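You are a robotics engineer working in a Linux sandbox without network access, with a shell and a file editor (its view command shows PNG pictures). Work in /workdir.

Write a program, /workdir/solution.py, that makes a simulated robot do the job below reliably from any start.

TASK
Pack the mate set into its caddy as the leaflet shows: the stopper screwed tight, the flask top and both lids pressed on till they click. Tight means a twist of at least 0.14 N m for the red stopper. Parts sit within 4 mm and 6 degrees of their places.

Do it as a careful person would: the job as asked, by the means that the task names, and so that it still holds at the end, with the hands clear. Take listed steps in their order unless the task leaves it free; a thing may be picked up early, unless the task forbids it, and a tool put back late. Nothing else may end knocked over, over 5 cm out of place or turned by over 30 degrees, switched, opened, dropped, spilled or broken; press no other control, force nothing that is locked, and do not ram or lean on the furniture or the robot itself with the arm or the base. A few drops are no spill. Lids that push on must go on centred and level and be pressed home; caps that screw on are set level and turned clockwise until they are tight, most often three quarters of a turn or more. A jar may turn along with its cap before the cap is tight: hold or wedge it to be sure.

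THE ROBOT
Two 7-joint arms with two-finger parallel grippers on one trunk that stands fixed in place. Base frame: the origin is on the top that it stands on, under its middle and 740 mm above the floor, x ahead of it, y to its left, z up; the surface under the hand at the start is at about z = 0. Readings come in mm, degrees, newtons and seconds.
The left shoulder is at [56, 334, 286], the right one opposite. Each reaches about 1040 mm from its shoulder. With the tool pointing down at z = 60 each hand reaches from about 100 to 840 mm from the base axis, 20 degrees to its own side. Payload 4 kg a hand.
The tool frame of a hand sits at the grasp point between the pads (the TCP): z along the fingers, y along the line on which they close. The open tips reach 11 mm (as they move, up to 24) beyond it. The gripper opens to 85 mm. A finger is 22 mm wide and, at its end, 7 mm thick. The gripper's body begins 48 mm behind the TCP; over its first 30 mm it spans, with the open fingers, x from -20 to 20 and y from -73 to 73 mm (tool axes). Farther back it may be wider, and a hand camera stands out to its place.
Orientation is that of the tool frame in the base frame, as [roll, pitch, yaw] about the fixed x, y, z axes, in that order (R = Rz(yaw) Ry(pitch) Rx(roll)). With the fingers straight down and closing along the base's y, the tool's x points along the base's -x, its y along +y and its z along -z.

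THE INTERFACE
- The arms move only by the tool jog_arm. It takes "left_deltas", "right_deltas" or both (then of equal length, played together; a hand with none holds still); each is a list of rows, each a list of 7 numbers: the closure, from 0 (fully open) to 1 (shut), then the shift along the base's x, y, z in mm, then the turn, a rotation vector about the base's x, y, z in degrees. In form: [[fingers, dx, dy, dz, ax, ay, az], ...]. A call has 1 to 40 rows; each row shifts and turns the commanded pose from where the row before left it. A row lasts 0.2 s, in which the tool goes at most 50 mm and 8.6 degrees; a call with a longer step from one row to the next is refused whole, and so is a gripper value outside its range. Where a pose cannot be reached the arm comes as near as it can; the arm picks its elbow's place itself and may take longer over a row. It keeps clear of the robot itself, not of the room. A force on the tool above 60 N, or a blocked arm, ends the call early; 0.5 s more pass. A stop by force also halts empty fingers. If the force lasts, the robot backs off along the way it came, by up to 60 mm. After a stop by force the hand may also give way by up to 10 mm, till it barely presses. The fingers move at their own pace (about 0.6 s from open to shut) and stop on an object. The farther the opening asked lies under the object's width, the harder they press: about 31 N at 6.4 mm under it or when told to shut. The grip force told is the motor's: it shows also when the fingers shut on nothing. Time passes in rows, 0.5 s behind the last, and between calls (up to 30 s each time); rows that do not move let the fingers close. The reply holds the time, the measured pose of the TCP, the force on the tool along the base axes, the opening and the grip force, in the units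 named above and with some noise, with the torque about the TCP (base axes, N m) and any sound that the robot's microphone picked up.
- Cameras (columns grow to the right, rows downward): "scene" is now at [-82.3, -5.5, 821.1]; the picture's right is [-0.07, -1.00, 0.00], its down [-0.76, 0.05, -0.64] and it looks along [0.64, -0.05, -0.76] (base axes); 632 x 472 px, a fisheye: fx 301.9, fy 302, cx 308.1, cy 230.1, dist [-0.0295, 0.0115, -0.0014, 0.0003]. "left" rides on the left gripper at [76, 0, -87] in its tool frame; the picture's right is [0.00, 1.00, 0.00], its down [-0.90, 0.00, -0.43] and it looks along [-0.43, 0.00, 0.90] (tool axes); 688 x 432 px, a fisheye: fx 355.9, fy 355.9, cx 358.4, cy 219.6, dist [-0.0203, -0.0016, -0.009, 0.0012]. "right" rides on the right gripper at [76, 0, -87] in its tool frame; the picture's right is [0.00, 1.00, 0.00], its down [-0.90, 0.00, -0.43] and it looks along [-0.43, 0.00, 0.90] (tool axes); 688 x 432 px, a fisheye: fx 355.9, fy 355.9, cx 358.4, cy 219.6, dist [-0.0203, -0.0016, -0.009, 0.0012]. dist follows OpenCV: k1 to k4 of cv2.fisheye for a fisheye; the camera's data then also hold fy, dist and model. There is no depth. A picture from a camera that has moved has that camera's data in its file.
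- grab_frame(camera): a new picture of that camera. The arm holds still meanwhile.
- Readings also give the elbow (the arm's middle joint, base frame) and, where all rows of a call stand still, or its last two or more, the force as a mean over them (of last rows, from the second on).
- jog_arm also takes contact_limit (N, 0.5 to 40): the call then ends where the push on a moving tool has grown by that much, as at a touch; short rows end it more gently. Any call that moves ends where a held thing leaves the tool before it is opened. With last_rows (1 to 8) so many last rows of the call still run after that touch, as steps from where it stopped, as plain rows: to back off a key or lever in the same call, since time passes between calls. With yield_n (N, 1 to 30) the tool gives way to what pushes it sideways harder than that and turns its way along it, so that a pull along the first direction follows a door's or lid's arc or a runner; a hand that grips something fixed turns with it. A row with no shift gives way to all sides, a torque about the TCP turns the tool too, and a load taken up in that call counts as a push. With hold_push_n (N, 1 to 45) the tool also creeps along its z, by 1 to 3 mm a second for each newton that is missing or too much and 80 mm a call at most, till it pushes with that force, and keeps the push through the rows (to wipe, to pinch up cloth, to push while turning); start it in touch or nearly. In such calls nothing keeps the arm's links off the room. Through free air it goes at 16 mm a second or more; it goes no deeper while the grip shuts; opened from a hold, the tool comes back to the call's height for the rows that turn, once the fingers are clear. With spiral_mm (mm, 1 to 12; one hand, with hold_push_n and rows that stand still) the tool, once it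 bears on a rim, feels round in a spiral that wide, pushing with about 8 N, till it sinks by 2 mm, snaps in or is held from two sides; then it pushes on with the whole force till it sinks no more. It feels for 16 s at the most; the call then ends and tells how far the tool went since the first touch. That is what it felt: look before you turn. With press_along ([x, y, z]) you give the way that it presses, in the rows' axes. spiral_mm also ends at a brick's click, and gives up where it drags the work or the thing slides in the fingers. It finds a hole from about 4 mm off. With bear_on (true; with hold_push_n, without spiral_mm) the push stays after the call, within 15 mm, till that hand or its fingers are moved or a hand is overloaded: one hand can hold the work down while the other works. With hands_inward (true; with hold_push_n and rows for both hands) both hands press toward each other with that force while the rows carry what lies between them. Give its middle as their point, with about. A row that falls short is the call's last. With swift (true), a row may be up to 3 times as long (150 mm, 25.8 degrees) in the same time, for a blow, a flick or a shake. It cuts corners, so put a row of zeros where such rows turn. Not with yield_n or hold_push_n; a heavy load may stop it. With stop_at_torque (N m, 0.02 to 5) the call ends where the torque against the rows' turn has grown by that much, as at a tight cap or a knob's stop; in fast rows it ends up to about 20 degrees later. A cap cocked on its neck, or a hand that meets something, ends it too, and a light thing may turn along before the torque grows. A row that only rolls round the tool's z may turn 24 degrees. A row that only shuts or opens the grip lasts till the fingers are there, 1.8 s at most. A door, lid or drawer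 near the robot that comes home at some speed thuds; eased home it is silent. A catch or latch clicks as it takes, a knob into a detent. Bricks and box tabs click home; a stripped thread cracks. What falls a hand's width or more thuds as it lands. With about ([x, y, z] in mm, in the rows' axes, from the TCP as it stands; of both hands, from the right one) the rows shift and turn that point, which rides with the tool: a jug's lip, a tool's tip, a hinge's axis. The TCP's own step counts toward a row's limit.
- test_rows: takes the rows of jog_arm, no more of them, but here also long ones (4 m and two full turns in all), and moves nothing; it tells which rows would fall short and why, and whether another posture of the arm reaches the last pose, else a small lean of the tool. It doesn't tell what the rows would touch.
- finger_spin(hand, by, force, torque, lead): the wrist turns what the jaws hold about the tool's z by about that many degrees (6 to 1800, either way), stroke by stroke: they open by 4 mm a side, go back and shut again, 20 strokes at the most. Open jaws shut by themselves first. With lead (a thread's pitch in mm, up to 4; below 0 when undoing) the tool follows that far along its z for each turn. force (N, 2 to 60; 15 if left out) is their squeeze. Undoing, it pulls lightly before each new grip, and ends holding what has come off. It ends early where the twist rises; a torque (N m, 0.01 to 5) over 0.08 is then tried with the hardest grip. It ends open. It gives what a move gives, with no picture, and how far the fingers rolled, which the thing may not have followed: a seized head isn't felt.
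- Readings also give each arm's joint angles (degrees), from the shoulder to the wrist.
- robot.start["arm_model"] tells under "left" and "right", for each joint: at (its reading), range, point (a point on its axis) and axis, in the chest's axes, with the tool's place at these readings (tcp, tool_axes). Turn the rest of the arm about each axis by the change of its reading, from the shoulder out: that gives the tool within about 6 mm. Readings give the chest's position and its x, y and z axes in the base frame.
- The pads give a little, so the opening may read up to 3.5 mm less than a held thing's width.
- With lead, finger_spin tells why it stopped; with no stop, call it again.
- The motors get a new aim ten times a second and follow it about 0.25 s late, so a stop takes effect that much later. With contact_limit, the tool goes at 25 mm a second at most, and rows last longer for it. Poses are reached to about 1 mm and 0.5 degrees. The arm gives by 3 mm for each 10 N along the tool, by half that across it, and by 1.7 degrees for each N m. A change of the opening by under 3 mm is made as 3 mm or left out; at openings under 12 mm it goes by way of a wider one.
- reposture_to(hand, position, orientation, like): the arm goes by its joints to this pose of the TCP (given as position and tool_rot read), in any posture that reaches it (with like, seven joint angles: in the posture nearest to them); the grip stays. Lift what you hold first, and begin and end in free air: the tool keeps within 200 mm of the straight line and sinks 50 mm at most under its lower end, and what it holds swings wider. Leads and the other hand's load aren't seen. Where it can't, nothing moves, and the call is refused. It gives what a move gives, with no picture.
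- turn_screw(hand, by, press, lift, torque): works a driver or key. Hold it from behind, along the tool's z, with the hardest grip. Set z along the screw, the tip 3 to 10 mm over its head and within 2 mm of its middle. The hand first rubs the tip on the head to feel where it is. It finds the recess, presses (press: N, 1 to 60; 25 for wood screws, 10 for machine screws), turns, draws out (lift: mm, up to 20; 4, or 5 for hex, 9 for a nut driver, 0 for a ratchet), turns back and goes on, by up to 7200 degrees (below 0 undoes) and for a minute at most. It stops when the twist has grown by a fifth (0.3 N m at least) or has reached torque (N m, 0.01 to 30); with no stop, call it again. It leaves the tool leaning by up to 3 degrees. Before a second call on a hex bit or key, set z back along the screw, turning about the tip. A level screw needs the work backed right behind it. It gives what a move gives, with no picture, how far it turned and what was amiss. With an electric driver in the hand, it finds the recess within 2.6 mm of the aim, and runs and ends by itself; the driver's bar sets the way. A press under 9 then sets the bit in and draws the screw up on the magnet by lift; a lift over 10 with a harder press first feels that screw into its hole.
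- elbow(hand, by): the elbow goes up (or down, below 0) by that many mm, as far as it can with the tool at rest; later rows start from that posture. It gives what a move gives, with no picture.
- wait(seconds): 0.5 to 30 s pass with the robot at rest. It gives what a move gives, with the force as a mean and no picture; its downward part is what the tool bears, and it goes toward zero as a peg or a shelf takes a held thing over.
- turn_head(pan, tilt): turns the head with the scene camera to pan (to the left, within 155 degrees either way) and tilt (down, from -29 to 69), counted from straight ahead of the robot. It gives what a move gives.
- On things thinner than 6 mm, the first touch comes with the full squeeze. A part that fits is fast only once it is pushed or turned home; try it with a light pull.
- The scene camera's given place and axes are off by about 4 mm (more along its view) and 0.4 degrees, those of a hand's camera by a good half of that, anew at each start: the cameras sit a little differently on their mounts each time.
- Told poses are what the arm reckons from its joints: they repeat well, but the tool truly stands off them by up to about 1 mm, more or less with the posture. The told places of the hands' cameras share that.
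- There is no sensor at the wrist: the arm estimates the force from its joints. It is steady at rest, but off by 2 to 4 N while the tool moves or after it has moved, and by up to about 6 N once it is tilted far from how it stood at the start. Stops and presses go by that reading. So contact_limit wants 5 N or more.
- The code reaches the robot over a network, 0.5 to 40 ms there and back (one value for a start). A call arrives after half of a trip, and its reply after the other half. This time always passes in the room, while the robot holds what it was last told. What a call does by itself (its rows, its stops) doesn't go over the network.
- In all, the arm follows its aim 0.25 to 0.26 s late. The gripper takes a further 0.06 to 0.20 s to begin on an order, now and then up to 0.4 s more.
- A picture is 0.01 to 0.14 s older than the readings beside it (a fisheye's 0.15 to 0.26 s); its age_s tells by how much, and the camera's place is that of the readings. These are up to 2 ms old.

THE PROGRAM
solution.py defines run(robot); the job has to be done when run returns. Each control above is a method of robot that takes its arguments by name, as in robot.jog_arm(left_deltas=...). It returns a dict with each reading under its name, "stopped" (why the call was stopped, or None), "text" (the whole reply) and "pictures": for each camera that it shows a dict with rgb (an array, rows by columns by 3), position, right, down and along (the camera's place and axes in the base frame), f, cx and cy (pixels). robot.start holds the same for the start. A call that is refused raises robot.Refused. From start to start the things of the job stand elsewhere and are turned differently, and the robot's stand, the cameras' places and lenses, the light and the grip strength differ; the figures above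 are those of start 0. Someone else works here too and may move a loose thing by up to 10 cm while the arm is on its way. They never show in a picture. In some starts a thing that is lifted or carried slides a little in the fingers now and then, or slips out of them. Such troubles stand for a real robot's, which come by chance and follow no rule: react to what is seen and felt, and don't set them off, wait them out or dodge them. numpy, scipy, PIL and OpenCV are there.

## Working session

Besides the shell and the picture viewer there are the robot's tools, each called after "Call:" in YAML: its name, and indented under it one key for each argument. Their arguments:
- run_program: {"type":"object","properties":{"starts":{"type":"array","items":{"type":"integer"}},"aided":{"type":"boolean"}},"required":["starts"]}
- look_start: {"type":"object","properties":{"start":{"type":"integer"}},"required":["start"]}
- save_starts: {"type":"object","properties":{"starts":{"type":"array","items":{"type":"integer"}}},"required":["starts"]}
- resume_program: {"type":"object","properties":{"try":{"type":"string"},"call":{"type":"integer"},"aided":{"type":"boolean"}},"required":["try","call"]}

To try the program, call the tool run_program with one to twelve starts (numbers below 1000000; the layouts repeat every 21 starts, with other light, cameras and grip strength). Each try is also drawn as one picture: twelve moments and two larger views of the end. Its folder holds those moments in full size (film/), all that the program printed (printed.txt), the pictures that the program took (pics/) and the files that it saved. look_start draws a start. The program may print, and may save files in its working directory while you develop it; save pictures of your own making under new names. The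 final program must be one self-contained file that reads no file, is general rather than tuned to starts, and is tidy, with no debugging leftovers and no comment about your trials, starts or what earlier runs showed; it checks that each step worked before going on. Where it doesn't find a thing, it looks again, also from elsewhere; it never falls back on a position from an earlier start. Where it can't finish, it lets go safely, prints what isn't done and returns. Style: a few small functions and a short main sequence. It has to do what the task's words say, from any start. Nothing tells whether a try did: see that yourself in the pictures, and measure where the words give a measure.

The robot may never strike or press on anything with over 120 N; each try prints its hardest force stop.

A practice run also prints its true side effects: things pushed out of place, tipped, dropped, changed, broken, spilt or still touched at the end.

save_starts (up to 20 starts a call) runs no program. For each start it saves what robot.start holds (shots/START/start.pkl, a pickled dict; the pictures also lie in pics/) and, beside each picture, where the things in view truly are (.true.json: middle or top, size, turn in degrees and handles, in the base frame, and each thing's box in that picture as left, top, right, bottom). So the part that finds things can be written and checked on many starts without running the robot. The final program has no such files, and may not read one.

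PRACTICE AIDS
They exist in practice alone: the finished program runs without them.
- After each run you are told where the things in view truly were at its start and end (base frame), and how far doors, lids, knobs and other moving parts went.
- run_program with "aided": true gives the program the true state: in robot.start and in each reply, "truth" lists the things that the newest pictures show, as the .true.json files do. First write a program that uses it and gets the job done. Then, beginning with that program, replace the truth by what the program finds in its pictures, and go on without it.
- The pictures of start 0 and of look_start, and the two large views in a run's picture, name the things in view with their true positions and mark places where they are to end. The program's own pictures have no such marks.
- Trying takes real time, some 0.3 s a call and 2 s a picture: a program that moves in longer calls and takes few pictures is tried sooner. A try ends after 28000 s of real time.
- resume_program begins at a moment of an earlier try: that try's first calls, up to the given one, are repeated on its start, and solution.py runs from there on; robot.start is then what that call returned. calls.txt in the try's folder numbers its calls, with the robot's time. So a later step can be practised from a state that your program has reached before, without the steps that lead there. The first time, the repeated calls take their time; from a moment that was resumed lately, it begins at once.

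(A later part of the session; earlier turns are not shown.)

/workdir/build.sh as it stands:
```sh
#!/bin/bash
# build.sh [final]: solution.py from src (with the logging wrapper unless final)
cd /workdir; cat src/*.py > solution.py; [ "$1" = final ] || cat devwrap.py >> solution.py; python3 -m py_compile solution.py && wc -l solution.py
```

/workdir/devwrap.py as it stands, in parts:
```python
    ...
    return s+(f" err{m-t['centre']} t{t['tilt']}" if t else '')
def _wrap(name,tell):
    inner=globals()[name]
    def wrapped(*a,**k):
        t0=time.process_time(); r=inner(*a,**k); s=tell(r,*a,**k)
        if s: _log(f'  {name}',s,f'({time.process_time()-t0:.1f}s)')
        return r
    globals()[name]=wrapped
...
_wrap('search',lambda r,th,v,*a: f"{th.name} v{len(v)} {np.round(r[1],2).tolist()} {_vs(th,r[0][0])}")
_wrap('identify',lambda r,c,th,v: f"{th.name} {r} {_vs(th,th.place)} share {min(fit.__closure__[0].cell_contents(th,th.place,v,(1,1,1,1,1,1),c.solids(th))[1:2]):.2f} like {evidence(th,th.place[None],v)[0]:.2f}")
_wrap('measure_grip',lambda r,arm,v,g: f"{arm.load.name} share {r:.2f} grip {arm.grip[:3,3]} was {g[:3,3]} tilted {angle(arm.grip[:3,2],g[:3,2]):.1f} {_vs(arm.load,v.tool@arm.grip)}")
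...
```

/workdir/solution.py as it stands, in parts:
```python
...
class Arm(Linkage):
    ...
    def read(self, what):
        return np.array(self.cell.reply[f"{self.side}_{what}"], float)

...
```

```bash
cd /workdir && python3 - <<'E'
s=open('devwrap.py').read()
s=s.replace("fit.__closure__[0].cell_contents(","_O['fit'](").replace("def _wrap(name,tell):\n    inner=globals()[name]","_O={}\ndef _wrap(name,tell):\n    inner=_O[name]=globals()[name]")
open('devwrap.py','w').write(s)
E
./build.sh
```

```text
1482 solution.py
```

Call:
run_program:
  starts: [4,13,14]
  aided: true

```text
start 4: the program ran to its end; ended at 493 s after 191 calls; force stops 0; side effects: none; picture: runs/019_start4/film.png
truly, at the start (base frame, mm): mate caddy middle [436.0, -15.0, 23.0], turned 30.0 degrees; blue flask middle [357.0, -374.0, 91.0], turned -131.0 degrees; green yerba tin middle [401.0, 239.0, 58.0], turned 8.0 degrees; white sugar tin middle [402.0, 356.0, 51.0], turned -145.0 degrees; small gourd middle [339.0, -223.0, 47.0], turned 79.0 degrees; metal straw middle [341.0, 306.0, 92.0], turned 80.0 degrees; straw brush middle [353.0, 362.0, 83.0], turned 80.0 degrees; red stopper middle [543.0, -280.0, 23.0], turned 18.0 degrees; flask top middle [473.0, -378.0, 35.0], turned 90.0 degrees; green tin lid middle [562.0, 402.0, 19.0], turned 46.0 degrees; white tin lid middle [498.0, 198.0, 20.0], turned -54.0 degrees; tin board middle [430.0, 321.0, 19.0], turned 80.0 degrees; flask board middle [427.0, -287.0, 4.0], turned 84.0 degrees
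truly, at the end (base frame, mm): mate caddy middle [436.0, -15.0, 23.0], turned 30.0 degrees; blue flask middle [340.0, -63.0, 95.0], turned -71.0 degrees; green yerba tin middle [401.0, 239.0, 58.0], turned 8.0 degrees; white sugar tin middle [402.0, 356.0, 51.0], turned -145.0 degrees; small gourd middle [339.0, -222.0, 47.0], turned 79.0 degrees; metal straw middle [341.0, 306.0, 92.0], turned 80.0 degrees; straw brush middle [353.0, 362.0, 83.0], turned 80.0 degrees; red stopper middle [340.0, -63.0, 189.0], turned 55.0 degrees; flask top middle [473.0, -378.0, 35.0], turned 90.0 degrees; green tin lid middle [562.0, 402.0, 19.0], turned 46.0 degrees; white tin lid middle [498.0, 198.0, 20.0], turned -54.0 degrees; sky-blue t-shirt middle [284.0, -573.0, 32.0], its own corners (two of the hem, then the upper outer ends) [[280.0, -494.0, 1.0], [288.0, -566.0, 1.0], [186.0, -622.0, 1.0], [361.0, -518.0, 1.0]], the middle of its top edge [262.0, -657.0, 5.0], 20% lying open
Setback: the caddy isn't where it was
Setback: the caddy isn't where it was
Setback: the flask isn't where it was
Setback: the flask can't be held while the stopper is turned
Setback: the flask can't be held while the stopper is turned
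Setback: the flask can't be held while the stopper is turned
Setback: the flask can't be held while the stopper is turned
Setback: the flask can't be held while the stopper is turned
Setback: the flask can't be held while the stopper is turned
Setback: the flask can't be held while the stopper is turned
Not done: stopper, flask top, white tin, green tin, green lid, white lid, gourd, straw, brush
clock 493 real 1364 cpu 648 calls 191 pics 43

start 13: the simulator could not run this start; take another

start 14: the program ran to its end; ended at 675 s after 383 calls; force stops 0; side effects: none; picture: runs/019_start14/film.png
truly, at the start (base frame, mm): mate caddy middle [534.0, 291.0, 23.0], turned 180.0 degrees; blue flask middle [399.0, -94.0, 91.0], turned 0.0 degrees; green yerba tin middle [436.0, 432.0, 50.0], turned -56.0 degrees; white sugar tin middle [428.0, 698.0, 51.0], turned -176.0 degrees; small gourd middle [447.0, 90.0, 47.0], turned 29.0 degrees; metal straw middle [445.0, 580.0, 92.0], turned 90.0 degrees; straw brush middle [448.0, 637.0, 83.0], turned 90.0 degrees; red stopper middle [601.0, -50.0, 23.0], turned -153.0 degrees; flask top middle [497.0, -65.0, 35.0], turned 27.0 degrees; green tin lid middle [626.0, 718.0, 20.0], turned 148.0 degrees; white tin lid middle [583.0, 515.0, 22.0], turned 33.0 degrees; flask board middle [495.0, 8.0, 4.0], turned 95.0 degrees; tin board middle [530.0, 610.0, 19.0], turned 90.0 degrees; mate set leaflet middle [253.0, 354.0, 133.0], turned 90.0 degrees; sky-blue t-shirt middle [384.0, -273.0, 32.0], its own corners (two of the hem, then the upper outer ends) [[380.0, -194.0, 1.0], [388.0, -266.0, 1.0], [286.0, -322.0, 1.0], [461.0, -218.0, 1.0]], the middle of its top edge [362.0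, -357.0, 5.0], 20% lying open
truly, at the end (base frame, mm): mate caddy middle [534.0, 291.0, 23.0], turned 180.0 degrees; blue flask middle [643.0, 283.0, 95.0], turned 46.0 degrees; green yerba tin middle [436.0, 432.0, 50.0], turned -56.0 degrees; white sugar tin middle [428.0, 698.0, 51.0], turned -176.0 degrees; small gourd middle [447.0, 90.0, 47.0], turned 29.0 degrees; metal straw middle [445.0, 580.0, 92.0], turned 90.0 degrees; straw brush middle [448.0, 637.0, 83.0], turned 90.0 degrees; red stopper middle [643.0, 283.0, 189.0], turned -127.0 degrees; flask top middle [543.0, -49.0, 35.0], turned -22.0 degrees; green tin lid middle [626.0, 718.0, 20.0], turned 148.0 degrees; white tin lid middle [583.0, 515.0, 22.0], turned 33.0 degrees; mate set leaflet middle [253.0, 354.0, 133.0], turned 90.0 degrees
Setback: the caddy isn't where it was
Setback: the flask isn't where it was
Setback: the flask isn't where it was
Setback: the flask isn't where it was
Setback: the flask isn't where it was
Setback: the flask isn't where it was
Setback: the flask isn't where it was
Setback: the flask isn't where it was
Setback: the flask isn't where it was
Not done: stopper, flask top, white tin, green tin, green lid, white lid, gourd, straw, brush
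clock 675 real 1397 cpu 402 calls 383 pics 67
```

```bash
cd /workdir; ls runs/019_start4 runs/019_start4/pics | head -20; cut -c1-230 runs/019_start4/log.txt | grep -v -E "^ *[0-9]+ +[0-9.]+ (wait|grab_f)" | head -150
```

```text
runs/019_start4:
calls.pkl
calls.txt
film
film.png
log.txt
pics
printed.txt
solution.py

runs/019_start4/pics:
000_left.json
000_left.png
000_right.json
000_right.png
000_scene.json
000_scene.png
006_scene.json
006_scene.png
012_right.json
   1    1.7 jog_ar survey>slide l p[514.5 314.8 325.4] F[-0.7 -0.3 -0.2] w85.1
   2    2.8 jog_ar survey>slide r p[ 492.3 -228.8  325.2] F[-0.3  0.5 -0.3] w85.1
   3    5.2 turn_h survey 
   5    6.2 SETBACK the right arm finds no way
   5    6.2 SETBACK the right arm finds no way
   5    6.2 SETBACK the right arm finds no way
   5    6.2 SETBACK the right arm finds no way
   5    6.2 SETBACK the right arm finds no way
   5    6.2 SETBACK the right arm finds no way
   5    6.2 SETBACK the right arm finds no way
   5    6.2 SETBACK the right arm finds no way
   5    6.2 SETBACK the right arm finds no way
   5    6.2 SETBACK the right arm finds no way
   5    6.2 SETBACK the right arm finds no way
   5    6.2 SETBACK the right arm finds no way
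   5    6.2 SETBACK the right arm finds no way
   5    6.2 SETBACK the right arm finds no way
   5    6.2 SETBACK the right arm finds no way
   6   38.0 repost sweep>look_at>go>travel r p[ 488.4 -237.6  330.4] F[-1.8  1.3 -0.6] w85.1 q[-12  26 -43  76  19  89 142]
   7   39.6 repost sweep>look_at>go>travel r p[ 483.8 -247.2  334.7] F[-1.1 -0.4 -0.2] w85.1 q[ -1  21 -22  77  11  87 140]
   8   41.2 repost sweep>look_at>go>travel r p[ 480.  -255.7  339.4] F[-1.3  0.8  0.2] w85.1 q[ 11  16  -2  81   3  83 137]
  10   42.3 SETBACK the right arm finds no way
  10   42.3 SETBACK the right arm finds no way
  10   42.3 SETBACK the right arm finds no way
  10   42.3 SETBACK the right arm finds no way
  10   42.3 SETBACK the right arm finds no way
  10   42.3 SETBACK the right arm finds no way
  10   42.3 SETBACK the right arm finds no way
  10   42.3 SETBACK the right arm finds no way
  10   42.3 SETBACK the right arm finds no way
  10   42.3 SETBACK the right arm finds no way
  10   42.3 SETBACK the right arm finds no way
  10   42.3 SETBACK the right arm finds no way
  10   42.3 SETBACK the right arm finds no way
  10   42.3 SETBACK the right arm finds no way
  10   42.3 SETBACK the right arm finds no way
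  10   42.3 SETBACK the right arm finds no way
  11   73.0 repost sweep>look_at>go>travel r p[ 480.  -255.9  339.4] F[-1.4  0.8  0.2] w85.1 q[ 11  16  -2  81   4  83 137]
  14   82.9 repost sweep>look_at>go>travel r p[ 479.9 -252.   339.8] F[-1.9 -0.8  0.5] w85.1 q[ 8 16  0 82 -3 82 22]
  16   83.9 SETBACK the left arm finds no way
  16   83.9 SETBACK the left arm finds no way
  16   83.9 SETBACK the left arm finds no way
  16   83.9 SETBACK the left arm finds no way
  16   83.9 SETBACK the left arm finds no way
  16   83.9 SETBACK the left arm finds no way
  17  115.8 repost sweep>look_at>go>travel l p[503.2 329.8 330.4] F[-0.4 -0.1 -1.3] w85.1 q[-25  30 -49  73  24  93 131]
  18  117.6 repost sweep>look_at>go>travel l p[492.  344.4 334.6] F[ 0.4 -1.  -1.2] w85.1 q[-14  23 -25  76  14  90 112]
  19  119.4 repost sweep>look_at>go>travel l p[480.1 359.7 339.5] F[ 0.7 -0.9 -1.6] w85.1 q[-3 15 -1 83  3 82 91]
  21  120.5   search leaflet v5 [0.36, 0.35, 0.35, 0.34] [ 434.6 -607.4  132.5] T0 (1.0s)
  21  120.5 SETBACK the right arm finds no way
  21  120.5 SETBACK the right arm finds no way
  21  120.5 SETBACK the right arm finds no way
  21  120.5 SETBACK the right arm finds no way
  21  120.5 SETBACK the right arm finds no way
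  21  120.5 SETBACK the right arm finds no way
  21  120.5 SETBACK the right arm finds no way
  21  120.5 SETBACK the right arm finds no way
  21  120.5 SETBACK the right arm finds no way
  21  120.5 SETBACK the right arm finds no way
  21  120.5 SETBACK the right arm finds no way
  21  120.5 SETBACK the right arm finds no way
  21  120.5 SETBACK the right arm finds no way
  21  120.5 SETBACK the right arm finds no way
  21  120.5 SETBACK the right arm finds no way
  21  120.5 SETBACK the right arm finds no way
  21  120.5 SETBACK the right arm finds no way
  21  120.5 SETBACK the right arm finds no way
  21  120.5 SETBACK the right arm finds no way
  21  120.5 SETBACK the right arm finds no way
  21  120.5 SETBACK the right arm finds no way
  21  120.5 SETBACK the right arm finds no way
  21  120.5 SETBACK the right arm finds no way
  22  153.6 repost sweep>look_at>go>travel r p[ 468.7 -247.9  339.5] F[-1.6 -0.2 -1. ] w85.1 q[ 12  13   3  86  -2  79 -24]
  24  154.6 SETBACK the right arm finds no way
  24  154.6 SETBACK the right arm finds no way
  24  154.6 SETBACK the right arm finds no way
  24  154.6 SETBACK the right arm finds no way
  24  154.6 SETBACK the right arm finds no way
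  24  154.6 SETBACK the right arm finds no way
  24  154.6 SETBACK the right arm finds no way
  24  154.6 SETBACK the right arm finds no way
  24  154.6 SETBACK the right arm finds no way
  24  154.6 SETBACK the right arm finds no way
  24  154.6 SETBACK the right arm finds no way
  24  154.6 SETBACK the right arm finds no way
  24  154.6 SETBACK the right arm finds no way
  24  154.6 SETBACK the right arm finds no way
  24  154.6 SETBACK the right arm finds no way
  24  154.6 SETBACK the right arm finds no way
  24  154.6 SETBACK the right arm finds no way
  24  154.6 SETBACK the right arm finds no way
  24  154.6 SETBACK the right arm finds no way
  24  154.6 SETBACK the right arm finds no way
  24  154.6 SETBACK the right arm finds no way
  24  154.6 SETBACK the right arm finds no way
  24  154.6 SETBACK the right arm finds no way
  24  154.6 SETBACK the right arm finds no way
  24  154.6 SETBACK the right arm finds no way
  24  154.6 SETBACK the right arm finds no way
  24  154.6 SETBACK the right arm finds no way
  24  154.6 SETBACK the right arm finds no way
  24  154.6 SETBACK the right arm finds no way
  24  154.6 SETBACK the right arm finds no way
  24  154.6 SETBACK the right arm finds no way
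  24  154.6 SETBACK the right arm finds no way
  24  154.6 SETBACK the right arm finds no way
  24  154.6 SETBACK the right arm finds no way
  24  154.6 SETBACK the right arm finds no way
  24  154.6 SETBACK the right arm finds no way
  24  154.6 SETBACK the right arm finds no way
  24  154.6 SETBACK the right arm finds no way
  24  154.6 SETBACK the right arm finds no way
  24  154.6 SETBACK the right arm finds no way
  24  154.6 SETBACK the right arm finds no way
  24  154.6 SETBACK the right arm finds no way
  24  154.6 SETBACK the right arm finds no way
  24  154.6 SETBACK the right arm finds no way
  24  154.6 SETBACK the right arm finds no way
  24  154.6 SETBACK the right arm finds no way
  24  154.6 SETBACK the right arm finds no way
  24  154.6 SETBACK the right arm finds no way
  24  154.6 SETBACK the right arm finds no way
  24  154.6 SETBACK the right arm finds no way
  24  154.6 SETBACK the right arm finds no way
  24  154.6 SETBACK the right arm finds no way
  24  154.6 SETBACK the right arm finds no way
  24  154.6 SETBACK the right arm finds no way
  24  154.6 SETBACK the right arm finds no way
  24  154.6 SETBACK the right arm finds no way
  24  154.6 SETBACK the right arm finds no way
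  24  154.6 SETBACK the right arm finds no way
  24  154.6 SETBACK the right arm finds no way
  24  154.6 SETBACK the right arm finds no way
  25  185.4 repost sweep>look_at>go>travel r p[ 468.7 -247.9  339.5] F[-1.4 -0.2 -0.8] w85.1 q[ 12  13   3  86  -2  79 -24]
  28  188.0 repost sweep>look_at>go>travel r p[ 468.7 -247.9  339.5] F[-1.5 -0.1 -0.9] w85.1 q[ 12  13   3  86  -2  79 -24]
  30  189.1 SETBACK the left arm finds no way
  30  189.1 SETBACK the left arm finds no way
  30  189.1 SETBACK the left arm finds no way
  30  189.1 SETBACK the left arm finds no way
  30  189.1 SETBACK the left arm finds no way
  30  189.1 SETBACK the left arm finds no way
  30  189.1 SETBACK the left arm finds no way
  30  189.1   search leaflet v8 [0.42, 0.37, 0.35, 0.35] [164.6  53.1 132.5] T0 (1.5s)
  30  189.1   search caddy v8 [0.8, 0.56, 0.46, 0.42] [435.8 -13.4  23. ] T0 err[-0.2  1.6  0. ] t0 (1.5s)
  30  189.1   search stopper v8 [0.86, 0.46, 0.45] [ 541.6 -281.4   21.5] T16 err[-1.4 -1.4 -1.5] t0 (0.3s)
  30  189.1   search green lid v8 [0.7, 0.54, 0.46, 0.41] [564.5 401.3  20.2] T5 err[ 2.5 -0.7  1.2] t11 (0.5s)
  30  189.1   search flask v8 [0.54, 0.45, 0.44, 0.44] [ 355.5 -370.    86. ] T6 err[-1.5  4.  -5. ] t0 (0.6s)
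  30  189.1   search green tin v8 [0.66, 0.54, 0.53, 0.47] [404.5 239.3  60.3] T4 err[3.5 0.3 2.3] t0 (0.4s)
  30  189.1   search gourd v8 [0.75, 0.61, 0.54, 0.45] [ 337.8 -217.3   46.8] T3 err[-1.2  5.7 -0.2] t0 (0.5s)
  30  189.1   search white lid v8 [0.75, 0.66, 0.57, 0.44] [501.1 199.9  21.8] T22 err[3.1 1.9 1.8] t17 (0.4s)
```

```bash
cd /workdir; ls -la --time-style=full-iso runs/019_start13 runs/019_start14 runs/019_start4 2>&1 | cut -c1-120; tail -5 runs/019_start13/log.txt | cut -c1-250; uptime; ps aux --sort=-%cpu | head -5 | cut -c1-200
```

```text
runs/019_start13:
total 312
drwxr-xr-x  4 agent agent   4096 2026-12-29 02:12:20.540861449 +0000 .
drwxr-xr-x 35 agent agent   4096 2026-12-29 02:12:19.728861419 +0000 ..
drwxr-xr-x  2 agent agent   4096 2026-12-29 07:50:51.590739169 +0000 .link
-rw-r--r--  1 agent agent 220135 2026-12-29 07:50:48.901603703 +0000 log.txt
drwxr-xr-x  2 agent agent   4096 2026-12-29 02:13:18.801486269 +0000 pics
-rw-r--r--  1 agent agent      0 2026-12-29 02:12:20.064855230 +0000 printed.txt
-rw-r--r--  1 agent agent  76557 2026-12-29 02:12:19.735376530 +0000 solution.py

runs/019_start14:
total 3116
drwxr-xr-x  4 agent agent    4096 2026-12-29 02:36:13.908913837 +0000 .
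drwxr-xr-x 35 agent agent    4096 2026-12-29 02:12:19.728861419 +0000 ..
-rw-r--r--  1 agent agent 1450123 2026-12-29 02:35:36.952912486 +0000 calls.pkl
-rw-r--r--  1 agent agent    8493 1970-01-01 00:00:00.000000000 +0000 calls.txt
drwxr-xr-x  2 agent agent    4096 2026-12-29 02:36:13.720913830 +0000 film
-rw-r--r--  1 agent agent 1568756 1970-01-01 00:00:00.000000000 +0000 film.png
-rw-r--r--  1 agent agent   51543 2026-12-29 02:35:36.924912485 +0000 log.txt
drwxr-xr-x  2 agent agent    4096 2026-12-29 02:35:33.827593895 +0000 pics
-rw-r--r--  1 agent agent     482 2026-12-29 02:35:36.960912487 +0000 printed.txt
-rw-r--r--  1 agent agent   76557 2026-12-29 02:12:19.458822146 +0000 solution.py

runs/019_start4:
total 2368
drwxr-xr-x  4 agent agent    4096 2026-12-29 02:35:22.376911954 +0000 .
drwxr-xr-x 35 agent agent    4096 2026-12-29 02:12:19.728861419 +0000 ..
-rw-r--r--  1 agent agent  710910 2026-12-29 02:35:03.658015134 +0000 calls.pkl
-rw-r--r--  1 agent agent    4028 1970-01-01 00:00:00.000000000 +0000 calls.txt
drwxr-xr-x  2 agent agent    4096 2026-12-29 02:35:22.304911951 +0000 film
-rw-r--r--  1 agent agent 1571724 1970-01-01 00:00:00.000000000 +0000 film.png
-rw-r--r--  1 agent agent   32128 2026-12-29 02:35:03.652911269 +0000 log.txt
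drwxr-xr-x  2 agent agent    4096 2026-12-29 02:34:20.110070179 +0000 pics
-rw-r--r--  1 agent agent     681 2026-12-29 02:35:03.660911270 +0000 printed.txt
-rw-r--r--  1 agent agent   76557 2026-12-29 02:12:19.047430991 +0000 solution.py
  10   29.7 SETBACK the left arm finds no way
  10   29.7 SETBACK the left arm finds no way
  10   29.7   search leaflet v2 [0.51, 0.41, 0.37, 0.36] [415.5 419.5 132.5] T0 err[ 2.5  3.5 -0.5] t0 (0.4s)
  10   29.7 SETBACK the right arm finds no way
  10   29.7 SETBACK the right arm finds no way
 07:51:29 up  5:44,  0 users,  load average: 0.56, 0.89, 0.96
USER       PID %CPU %MEM    VSZ   RSS TTY      STAT START   TIME COMMAND
root         1  0.2  0.3  64708 12616 ?        S<Ll 02:06   0:44 /process_api --firecracker-init --addr 0.0.0.0:2024 --max-ws-buffer-size 32768 --block-local-connections --log-vsock-port 5002 --contro
root      1289  0.1  0.0      0     0 ?        I    07:50   0:00 [kdamond.0]
root        41  0.0  0.0      0     0 ?        S    02:06   0:02 [kcompactd0]
```

```bash
cd /workdir && cat > lg.sh <<'E'
#!/bin/bash
# lg.sh RUN [from [to]] : compact log
awk -v a=${2:-0} -v b=${3:-99999} '$1>=a && $1<=b' runs/$1/log.txt | grep -v -E "^ *[0-9]+ +[0-9.]+ (wait|grab_f)" | sed -E 's/ +/ /g; s/\[ /[/g' | uniq -c | sed -E 's/^ +1 +//' | cut -c1-${W:-220}
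E
chmod +x lg.sh; ./lg.sh 019_start4 30 200 | grep -v "finds no way" | head -170
```

```text
30 189.1 search leaflet v8 [0.42, 0.37, 0.35, 0.35] [164.6 53.1 132.5] T0 (1.5s)
30 189.1 search caddy v8 [0.8, 0.56, 0.46, 0.42] [435.8 -13.4 23. ] T0 err[-0.2 1.6 0. ] t0 (1.5s)
30 189.1 search stopper v8 [0.86, 0.46, 0.45] [541.6 -281.4 21.5] T16 err[-1.4 -1.4 -1.5] t0 (0.3s)
30 189.1 search green lid v8 [0.7, 0.54, 0.46, 0.41] [564.5 401.3 20.2] T5 err[2.5 -0.7 1.2] t11 (0.5s)
30 189.1 search flask v8 [0.54, 0.45, 0.44, 0.44] [355.5 -370. 86. ] T6 err[-1.5 4. -5. ] t0 (0.6s)
30 189.1 search green tin v8 [0.66, 0.54, 0.53, 0.47] [404.5 239.3 60.3] T4 err[3.5 0.3 2.3] t0 (0.4s)
30 189.1 search gourd v8 [0.75, 0.61, 0.54, 0.45] [337.8 -217.3 46.8] T3 err[-1.2 5.7 -0.2] t0 (0.5s)
30 189.1 search white lid v8 [0.75, 0.66, 0.57, 0.44] [501.1 199.9 21.8] T22 err[3.1 1.9 1.8] t17 (0.4s)
30 189.1 search white tin v8 [0.59, 0.54, 0.42, 0.41] [402.7 356.7 51.2] T2 err[0.7 0.7 0.2] t0 (0.4s)
30 189.1 search flask top v8 [0.53, 0.44, 0.43, 0.43] [471.2 -378.8 31.5] T4 err[-1.8 -0.8 -3.5] t0 (0.5s)
30 189.1 search brush v8 [0.6, 0.45, 0.44, 0.44] [358.1 360.4 83.7] T3 err[5.1 -1.6 0.7] t3 (0.4s)
30 189.1 search straw v8 [0.53, 0.46, 0.43, 0.42] [344.9 305.5 94. ] T2 err[3.9 -0.5 2. ] t0 (0.4s)
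31 221.3 repost calibrate>inspect>park>travel r p[388.4 -369.3 350. ] F[-1.3 -0.3 0.5] w85.1 q[-2 -1 5 100 -1 76 -30]
32 223.2 repost calibrate>inspect>park>travel r p[307.5 -492.4 361.4] F[0.4 1.6 -0.1] w85.1 q[-31 -8 3 104 0 76 -27]
33 225.1 repost calibrate>inspect>park>travel r p[226.3 -615.2 372.3] F[0.6 1.5 -1.5] w85.1 q[-59 -5 1 100 0 75 -24]
34 226.3 jog_ar calibrate>inspect>fingers l p[480.2 359.8 339.6] F[1.1 -0.9 -1.6] w85.1
35 228.2 repost inspect>look_at>go>travel l p[457.3 177.1 255.2] F[-0.4 0.2 -0.3] w85.1 q[19 18 -2 94 1 67 99]
36 229.9 repost inspect>look_at>go>travel l p[435.8 -6. 172.2] F[-0.4 0.2 -1.4] w85.1 q[39 32 -2 88 -1 58 110]
39 239.2 repost inspect>look_at>go>travel l p[435.4 38.1 164.2] F[-0.2 0.3 -1.1] w85.1 q[26 26 0 106 -27 42 -37]
41 240.2 search caddy v2 [0.54, 0.37, 0.35, 0.33] [434.8 -16. 23. ] T0 err[-1.2 -1. 0. ] t0 (0.6s)
41 240.2 identify caddy True [436.1 -15.3 24.2] T0 err[0.1 -0.3 1.2] t0 share 0.97 like 0.57 (1.4s)
42 243.9 repost calibrate>look_at>go>travel l p[407.7 20.5 158.7] F[-0.7 -0.4 -1.8] w85.1 q[43 29 0 98 2 51 -46]
43 245.9 repost calibrate>look_at>go>travel l p[379. 2.5 152.9] F[0.6 0.1 -1.2] w85.1 q[59 28 0 104 26 49 -49]
44 248.3 repost calibrate>look_at>go>travel l p[350.2 -15. 147.1] F[-0.8 0.8 -0.3] w85.1 q[72 27 0 120 61 39 -62]
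46 249.4 fit caddy v3 share 0.98 [436. -15.7 22.6] T0 err[0. -0.7 -0.4] t0 mount [-0.6 -1.8 2.1] [-0.2, 0.11, 0.08] (0.2s)
47 251.5 repost calibrate>inspect>park>travel l p[318.8 142.3 203.3] F[-0.1 -1.9 -0.7] w85.1 q[67 14 1 123 38 58 -83]
48 253.4 repost calibrate>inspect>park>travel l p[287.5 299.9 259.6] F[0.3 -1.6 -0.3] w85.1 q[46 -4 5 126 26 70 -92]
49 256.7 repost calibrate>inspect>park>travel l p[257.1 457.4 316.4] F[0.9 -1.8 -0.7] w85.1 q[-12 -14 1 118 16 73 -75]
50 259.5 repost calibrate>inspect>park>travel l p[226.4 615.5 372.8] F[0.3 -1.8 -1. ] w85.1 q[-58 -5 2 100 0 75 -62]
51 260.6 jog_ar calibrate>inspect>fingers r p[226.7 -615. 372.2] F[0.7 1.7 -1.4] w85.1
52 263.4 repost inspect>look_at>go>travel r p[280.4 -466.3 322.7] F[-0.6 1.1 -0.7] w85.1 q[-32 -12 1 114 0 70 -27]
53 265.6 repost inspect>look_at>go>travel r p[334.2 -318.2 271.8] F[-0.5 -0.5 -0.7] w85.1 q[0 -6 -2 119 -1 62 -35]
54 267.3 repost inspect>look_at>go>travel r p[387.4 -169.3 222.3] F[-0.8 -1.4 0.1] w85.1 q[24 12 -1 110 -2 55 -34]
55 269.1 repost inspect>look_at>go>travel r p[441.1 -21.2 171.8] F[-0.3 -1.5 -0.9] w85.1 q[36 32 -1 89 -3 60 -20]
58 273.6 repost inspect>look_at>go>travel r p[437.8 -19.7 172.3] F[-3.8 -0.6 -0.3] w85.1 q[36 31 -3 90 0 58 31]
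59 276.9 repost inspect>look_at>go>travel r p[432.9 -18.3 172.3] F[-0.5 0.1 -0.2] w85.1 q[38 30 -4 92 3 56 82]
60 280.2 repost inspect>look_at>go>travel r p[428.7 -16.4 172.1] F[0.1 0.6 0.1] w85.1 q[39 30 -4 93 5 55 135]
62 281.3 search caddy v2 [0.57, 0.41, 0.31, 0.28] [435.1 -16.2 23. ] T0 err[-0.9 -1.2 0. ] t0 (0.5s)
62 281.3 identify caddy False [436. -15.7 22.6] T0 err[0. -0.7 -0.4] t0 share 0.17 like 0.57 (1.3s)
62 281.3 SETBACK the caddy isn't where it was
63 283.8 jog_ar recover>find_again>fingers l p[226.4 615.5 372.7] F[0. -1.8 -0.8] w85.1
64 284.9 jog_ar recover>find_again>fingers r p[428.6 -16.2 172. ] F[0.1 0.7 0.2] w85.1
65 287.0 repost sweep>look_at>go>travel r p[391.7 -20.3 339.8] F[-1. 1.1 -0.1] w85.1 q[41 18 -5 79 4 81 134]
68 288.9 repost sweep>look_at>go>travel r p[392. -20.4 339.6] F[-1. 1.1 0.1] w85.1 q[41 18 -5 79 4 81 134]
70 290.0 search caddy v2 [0.71, 0.47, 0.43, 0.35] [433.8 -18. 23. ] T0 err[-2.2 -3. 0. ] t0 (0.4s)
71 291.6 jog_ar calibrate>inspect>fingers r p[392. -20.4 339.6] F[-1. 1.1 0.2] w85.1
72 293.4 repost inspect>look_at>go>travel r p[439.7 -13.3 172.9] F[-0.9 1.6 0.1] w85.1 q[39 34 -1 85 1 64 124]
75 301.4 repost inspect>look_at>go>travel r p[469.8 -54.8 164. ] F[-2. -0.9 1.5] w85.1 q[22 38 0 84 -20 68 2]
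77 302.5 search caddy v2 [0.58, 0.43, 0.33, 0.32] [432.4 -16.4 23. ] T0 err[-3.6 -1.4 0. ] t0 (0.6s)
77 302.5 identify caddy False [433.8 -18. 23. ] T0 err[-2.2 -3. 0. ] t0 share 0.30 like 0.58 (1.5s)
77 302.5 SETBACK the caddy isn't where it was
78 305.1 jog_ar recover>find_again>fingers l p[226.4 615.5 372.7] F[0. -1.7 -0.9] w85.1
79 306.3 jog_ar recover>find_again>fingers r p[469.9 -54.7 164. ] F[-2.1 -1. 1.6] w85.1
80 308.2 repost sweep>look_at>go>travel r p[419.8 -8.5 339.6] F[-2. 0.1 0.8] w85.1 q[42 26 0 67 0 90 3]
83 310.1 repost sweep>look_at>go>travel r p[420. -8.9 339.5] F[-2. 0. 0.7] w85.1 q[41 26 0 67 0 90 3]
86 317.6 repost sweep>look_at>go>travel r p[352.3 15.4 339.5] F[-1.8 -1.1 -0.1] w85.1 q[48 21 0 75 -3 86 -107]
88 318.6 search caddy v3 [0.63, 0.43, 0.37, 0.34] [435. -14.5 23. ] T0 err[-1. 0.5 0. ] t0 (0.6s)
89 320.5 jog_ar calibrate>inspect>fingers r p[352.4 15.4 339.5] F[-1.8 -1. -0.1] w85.1
90 322.4 repost inspect>look_at>go>travel r p[440.8 -9.2 172.5] F[0.8 0.8 -0.6] w85.1 q[41 34 1 84 0 64 -115]
93 330.3 repost inspect>look_at>go>travel r p[399. 21.8 164. ] F[0.2 1.5 -0.8] w85.1 q[57 35 -1 89 23 63 5]
95 331.3 search caddy v2 [0.58, 0.38, 0.29, 0.29] [436.6 -14.1 23. ] T0 err[0.6 0.9 0. ] t0 (0.5s)
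95 331.3 identify caddy True [435.2 -15.1 19.4] T0 err[-0.8 -0.1 -3.6] t0 share 0.48 like 0.65 (1.4s)
96 338.8 repost calibrate>look_at>go>travel r p[374.6 45.7 142.9] F[-0.3 2.5 -0.4] w85.1 q[68 43 -2 85 35 72 108]
98 339.8 fit caddy v3 share 0.98 [435.1 -15.4 22.6] T0 err[-0.9 -0.4 -0.4] t0 mount [1.5 0.3 -0.3] [-0.09, 0.22, -0.29] (0.3s)
98 339.8 plan_move flask right (np.int64(50), np.int64(180)) h78 cost 2.3 (0.3s)
99 341.6 jog_ar pack>move>inspect>fingers r p[374.2 45.7 142.6] F[-0.7 2.1 -1.1] w85.1
100 343.1 repost inspect>look_at>go>travel r p[370.1 -91.7 175.2] F[-0.5 3.6 -0.2] w85.1 q[52 29 -1 99 21 68 101]
101 345.0 repost inspect>look_at>go>travel r p[365.5 -228.8 206.9] F[0.9 1. -0.9] w85.1 q[28 15 -1 111 12 64 100]
102 347.1 repost inspect>look_at>go>travel r p[361.1 -364.6 238.4] F[-0.8 0.4 0.5] w85.1 q[0 6 4 114 2 62 109]
105 352.1 repost inspect>look_at>go>travel r p[359.4 -369.5 238.4] F[-0.9 0. 1.7] w85.1 q[2 5 9 115 0 61 48]
106 355.9 repost inspect>look_at>go>travel r p[357.7 -373.8 238. ] F[-1.2 0.3 0.2] w85.1 q[-3 4 8 116 -2 61 -14]
107 359.7 repost inspect>look_at>go>travel r p[355.3 -377.7 238.1] F[-0.6 0.6 0.4] w85.1 q[-8 4 4 116 -4 60 -76]
109 360.7 search flask v2 [0.52, 0.32, 0.32, 0.32] [357.2 -373. 92.4] T1 err[0.2 1. 1.4] t0 (0.3s)
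109 360.7 identify flask True [356.2 -374. 90.1] T0 err[-0.8 0. -0.9] t0 share 0.94 like 0.56 (1.0s)
109 360.7 plan_move flask right (np.int64(0), np.int64(0)) h126 cost 1.9 (0.3s)
110 363.4 jog_ar move>pick>reach_for>fingers r p[355.3 -377.7 238.1] F[-0.6 0.5 0.3] w76.2
111 364.4 repost pick>reach_for>go>travel r p[356. -374. 209.] F[-1. 0.7 1.6] w76.2 q[-6 6 3 120 -1 54 -81]
113 365.5 fit flask v3 share 0.93 [356.1 -373.8 90.3] T0 err[-0.9 0.2 -0.7] t0 (0.2s)
114 366.9 jog_ar move>pick>reach_for>slide r p[356.2 -374.2 183.8] F[-0.7 0.7 1.2] w76.2
115 369.6 jog_ar move>pick>reach_for>slide r p[355.7 -374.3 134.1] F[-0.8 0.4 0. ] w76.2
116 371.1 jog_ar move>pick>reach_for>fingers r p[356. -374.3 134.3] F[-0.6 -0.1 1.2] w57.7
117 372.9 jog_ar pack>move>pick>slide r p[355.8 -374.1 184.1] F[0.7 0.2 -2.4] w57.7
      2  119 373.9 fit flask v1 share 0.94 [355.5 -373.9 140.4] T0 err[-0.5 0.1 0.4] t0 (0.1s)
119 373.9 fit flask v1 share 0.63 [355.5 -373.7 135.2] T1 err[-0.5 0.3 -4.8] t0 (0.1s)
119 373.9 fit flask v1 share 0.53 [355.5 -373.5 126.8] T1 err[-0.5 0.5 -13.2] t0 (0.1s)
119 373.9 fit flask v1 share 0.38 [355.4 -369. 141.1] T7 err[-0.6 5. 1.1] t0 (0.1s)
119 373.9 fit flask v1 share 0.64 [355.5 -373.8 143.6] T0 err[-0.5 0.2 3.6] t0 (0.1s)
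119 373.9 measure_grip flask share 0.94 grip [-0.2 0.2 126. ] was [-0.4 0. 126.5] tilted 0.1 [355.5 -373.9 140.4] T0 err[-0.5 0.1 0.4] t0 (0.5s)
120 376.1 repost insert>carry>go>travel r p[350.3 -270.7 242.9] F[0.4 -1.4 -4.4] w57.7 q[3 3 -9 116 1 61 -82]
121 378.1 repost insert>carry>go>travel r p[344.9 -166.9 252.4] F[0.3 0.5 -1.6] w57.7 q[29 7 0 110 0 63 -79]
122 379.4 repost insert>carry>go>travel r p[338.5 -63.2 211.9] F[-2. 0.6 -2.9] w57.7 q[43 16 0 106 0 58 -73]
123 380.3 jog_ar move>insert>line_up>slide r p[338.5 -63.3 206.4] F[-0.6 0. -3. ] w57.7
      2  125 381.3 fit flask v1 share 0.90 [338.3 -63.4 162.8] T0 err[-0.7 -0.4 -0.2] t0 (0.1s)
125 381.3 fit flask v1 share 0.65 [338.1 -63.3 157.2] T1 err[-0.9 -0.3 -5.8] t0 (0.1s)
125 381.3 fit flask v1 share 0.51 [338.2 -63.4 148.7] T1 err[-0.8 -0.4 -14.3] t0 (0.1s)
125 381.3 fit flask v1 share 0.36 [333.8 -60.8 163.5] T7 err[-5.2 2.2 0.5] t0 (0.1s)
125 381.3 fit flask v1 share 0.30 [339. -64.1 163.1] T4 err[0. -1.1 0.1] t0 (0.1s)
125 381.3 measure_grip flask share 0.90 grip [-0.1 0.3 126. ] was [-0.2 0.2 126. ] tilted 0.1 [338.3 -63.4 162.8] T0 err[-0.7 -0.4 -0.2] t0 (0.5s)
125 381.3 fit caddy v1 share 0.99 [435.2 -15.2 22.2] T0 err[-0.8 -0.2 -0.8] t0 (0.1s)
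126 383.2 jog_ar move>insert>line_up>slide r p[338. -63.7 179.4] F[-1.5 -0.5 -0.3] w57.7
      2  128 384.3 fit flask v1 share 0.93 [337.8 -63.8 136.1] T0 err[-0.2 -0.8 0.1] t0 (0.1s)
128 384.3 fit flask v1 share 0.60 [338.4 -64.1 130. ] T1 err[0.4 -1.1 -6. ] t0 (0.1s)
128 384.3 fit flask v1 share 0.57 [337.9 -63.9 121.2] T0 err[-0.1 -0.9 -14.8] t0 (0.1s)
128 384.3 fit flask v1 share 0.34 [333.1 -61.2 136.6] T7 err[-4.9 1.8 0.6] t0 (0.1s)
128 384.3 fit flask v1 share 0.51 [338.5 -64.1 137.7] T2 err[0.5 -1.1 1.7] t0 (0.1s)
128 384.3 measure_grip flask share 0.93 grip [-0.1 0.2 126. ] was [-0.2 0.2 126. ] tilted 0.1 [337.8 -63.8 136.1] T0 err[-0.2 -0.8 0.1] t0 (0.5s)
128 384.3 fit caddy v2 share 0.99 [435.1 -15.4 22.3] T0 err[-0.9 -0.4 -0.7] t0 (0.2s)
129 385.9 jog_ar move>insert>line_up>slide r p[338.7 -63.5 174.1] F[-1.6 0.2 -1.7] w57.7
130 388.9 jog_ar move>insert>lower>feel r p[339.1 -63. 138.1] F[-0.5 -0.1 -3.1] w57.7 STOP stopped in row 12 (right hand): the force on the tool changed by as much as was asked; the commanded pose now lies on the row's l
131 390.2 jog_ar move>insert>let_go>fingers r p[339.1 -63. 138.1] F[-0.5 0.1 -1. ] w69.9
132 392.0 jog_ar move>insert>let_go>slide r p[339.4 -63.2 213.2] F[-0.8 1.5 0.2] w69.9
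134 393.0 fit flask v1 share 0.93 [338.9 -62.9 94.4] T0 err[-0.1 0.1 -0.6] t0 (0.1s)
134 393.0 plan_move stopper right (np.int64(0), np.int64(0)) h38 cost 2.2 (0.6s)
135 395.0 jog_ar pack>move>inspect>fingers r p[339.3 -63.2 213. ] F[-0.9 1.6 0.2] w85.1
136 396.9 repost inspect>look_at>go>travel r p[438.3 -172.8 159.7] F[0.2 -0.1 2.3] w85.1 q[24 23 1 108 0 48 -67]
137 399.1 repost inspect>look_at>go>travel r p[537.1 -280.8 106.6] F[-1.6 1. -1.4] w85.1 q[6 34 0 100 1 43 -67]
140 407.0 repost inspect>look_at>go>travel r p[537.1 -281. 106.1] F[-0.9 -0.2 -0.7] w85.1 q[5 34 -2 100 2 43 52]
142 408.0 search stopper v2 [0.69, 0.47, 0.3] [543.2 -280.8 24. ] T15 err[0.2 -0.8 1. ] t0 (0.2s)
142 408.0 identify stopper True [542.5 -280.1 20.5] T1 err[-0.5 -0.1 -2.5] t0 share 0.89 like 0.73 (0.5s)
142 408.0 plan_move stopper right (np.int64(0), np.int64(0)) h38 cost 2.2 (0.4s)
143 410.6 jog_ar move>pick>reach_for>fingers r p[536.9 -281. 105.9] F[-0.9 -0.1 -0.7] w54.0
144 411.8 repost pick>reach_for>go>travel r p[544. -279.6 119.4] F[-1.7 0.3 -0.1] w54.0 q[5 36 0 92 0 53 48]
146 412.8 fit stopper v3 share 0.89 [542.5 -280.1 20.4] T1 err[-0.5 -0.1 -2.6] t0 (0.1s)
147 414.1 jog_ar move>pick>reach_for>slide r p[543.6 -280.8 93.8] F[-0.5 0.1 1.1] w54.0
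148 416.8 jog_ar move>pick>reach_for>slide r p[543. -280.5 44.4] F[-2.3 0.9 0. ] w54.0
149 418.3 jog_ar move>pick>reach_for>fingers r p[543.2 -280.5 44.7] F[-2.2 0.8 0. ] w35.5
150 420.1 jog_ar pack>move>pick>slide r p[543.2 -280.4 94.1] F[0.2 0.9 -0.2] w35.5
152 421.1 fit stopper v1 share 0.82 [542.8 -280.7 70.4] T1 err[-0.2 -0.7 -2.6] t0 (0.0s)
152 421.1 fit stopper v1 share 0.84 [542.8 -280.7 70.3] T1 err[-0.2 -0.7 -2.7] t0 (0.0s)
152 421.1 fit stopper v1 share 0.83 [542.7 -280.8 70.2] T1 err[-0.3 -0.8 -2.8] t0 (0.0s)
152 421.1 fit stopper v1 share 0.38 [541.6 -282.1 54. ] T3 err[-1.4 -2.1 -19. ] t0 (0.0s)
152 421.1 fit stopper v1 share 0.77 [542.3 -281.2 69.7] T2 err[-0.7 -1.2 -3.3] t0 (0.0s)
152 421.1 fit stopper v1 share 0.76 [542.6 -280.8 70.3] T3 err[-0.4 -0.8 -2.7] t0 (0.0s)
152 421.1 measure_grip stopper share 0.82 grip [-0.8 0.2 38.9] was [-0.2 0. 38.8] tilted 0.9 [542.8 -280.7 70.4] T1 err[-0.2 -0.7 -2.6] t0 (0.2s)
153 423.6 repost insert>carry>go>travel r p[441.4 -172.1 174.9] F[-2.6 0.2 -0.1] w35.5 q[21 23 0 104 -1 53 51]
154 425.2 repost insert>carry>go>travel r p[338.9 -63.9 256.1] F[2. 1. 0.8] w35.5 q[42 13 -1 101 -1 65 48]
155 426.1 jog_ar move>insert>line_up>slide r p[339.3 -62.3 250.2] F[0.3 0.8 1.7] w35.5
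157 427.2 fit stopper v1 share 0.82 [339.6 -62.4 226. ] T0 err[-0.4 -0.4 -2. ] t1 (0.0s)
157 427.2 fit stopper v1 share 0.82 [339.6 -62.4 226.1] T0 err[-0.4 -0.4 -1.9] t1 (0.0s)
157 427.2 fit stopper v1 share 0.62 [339.6 -63.6 223.5] T0 err[-0.4 -1.6 -4.5] t1 (0.0s)
157 427.2 fit stopper v1 share 0.43 [339.6 -63.8 209.8] T2 err[-0.4 -1.8 -18.2] t1 (0.0s)
157 427.2 fit stopper v1 share 0.73 [339.5 -63.1 225.4] T2 err[-0.5 -1.1 -2.6] t1 (0.0s)
157 427.2 fit stopper v1 share 0.79 [339.6 -62.2 226.5] T4 err[-0.4 -0.2 -1.5] t1 (0.0s)
157 427.2 measure_grip stopper share 0.82 grip [-0.8 0.2 38.9] was [-0.8 0.2 38.9] tilted 0.2 [339.6 -62.4 226. ] T0 err[-0.4 -0.4 -2. ] t1 (0.2s)
157 427.2 fit caddy v1 share 0.98 [435.2 -15. 22.2] T0 err[-0.8 -0. -0.8] t0 (0.1s)
157 427.2 fit flask v1 share 0.89 [338.7 -62.7 94. ] T0 err[-0.3 0.3 -1. ] t0 (0.1s)
158 428.7 jog_ar move>insert>line_up>slide r p[338.7 -62.5 223.2] F[-1.9 1.6 -0.5] w35.5
160 429.8 fit stopper v1 share 0.78 [338.8 -62.4 199. ] T0 err[-0.2 -0.4 -2. ] t1 (0.0s)
160 429.8 fit stopper v1 share 0.79 [338.8 -62.1 199.4] T0 err[-0.2 -0.1 -1.6] t1 (0.0s)
160 429.8 fit stopper v1 share 0.51 [338.7 -64.7 192.3] T5 err[-0.3 -2.7 -8.7] t1 (0.0s)
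160 429.8 fit stopper v1 share 0.50 [338.9 -63.1 183.7] T1 err[-0.1 -1.1 -17.3] t1 (0.0s)
160 429.8 fit stopper v1 share 0.66 [338.8 -63.4 198.3] T2 err[-0.2 -1.4 -2.7] t1 (0.0s)
160 429.8 fit stopper v1 share 0.58 [338.9 -60.2 201.2] T7 err[-0.1 1.8 0.2] t1 (0.0s)
160 429.8 measure_grip stopper share 0.78 grip [-0.4 0.2 38.7] was [-0.8 0.2 38.9] tilted 0.5 [338.8 -62.4 199. ] T0 err[-0.2 -0.4 -2. ] t1 (0.2s)
160 429.8 fit caddy v2 share 0.97 [435.1 -15. 22.2] T0 err[-0.9 0. -0.8] t0 (0.2s)
160 429.8 fit flask v2 share 0.92 [338.6 -62.8 93.8] T0 err[-0.4 0.2 -1.2] t0 (0.2s)
161 431.5 jog_ar move>insert>line_up>slide r p[338.8 -63.7 217.8] F[0.8 0.8 -0.8] w35.5
162 432.9 jog_ar move>insert>lower>feel r p[338.8 -63.1 211. ] F[-0.4 1. 1. ] w35.5 STOP stopped in row 4 (right hand): the force on the tool changed by as much as was asked; the commanded pose now lies on the row's line
163 434.2 jog_ar move>insert>let_go>fingers r p[338.8 -63. 211.1] F[-0.2 1.4 0.8] w48.1
164 436.0 jog_ar move>insert>let_go>slide r p[339.3 -63.9 285.7] F[-1.9 -0.3 0.3] w48.1
166 437.0 fit stopper v1 share 0.94 [339.7 -63.7 186.2] T1 err[-0.3 -0.7 -2.8] t0 (0.0s)
166 437.0 plan_screwing turner left (np.int64(65), np.int64(180)) h65 (2.9s)
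167 441.5 jog_ar pack>screw>inspect>fingers r p[339.2 -64. 285.7] F[-1.8 -0.4 0.3] w85.1
168 442.7 repost inspect>look_at>go>travel r p[339.4 -54.9 245.2] F[-1.1 1. 0.7] w85.1 q[44 16 -3 99 3 67 42]
171 446.8 repost inspect>look_at>go>travel r p[375.7 -100.3 236.7] F[-2.3 -0.9 1. ] w85.1 q[23 20 2 99 -20 71 3]
173 447.8 search flask v2 [0.23, 0.23, 0.22, 0.21] [387.6 -143.8 32.3] T92 err[47.6 -80.8 -62.7] t0 (0.3s)
173 447.8 identify flask False [338.6 -62.8 93.8] T0 err[-1.4 0.2 -1.2] t0 share 0.90 like 0.09 (1.1s)
173 447.8 SETBACK the flask isn't where it was
174 450.1 jog_ar recover>find_again>fingers l p[226.4 615.5 372.7] F[-0.1 -1.8 -0.9] w85.1
175 451.2 jog_ar recover>find_again>fingers r p[375.6 -100.1 236.8] F[-2.3 -0.9 1. ] w85.1
```

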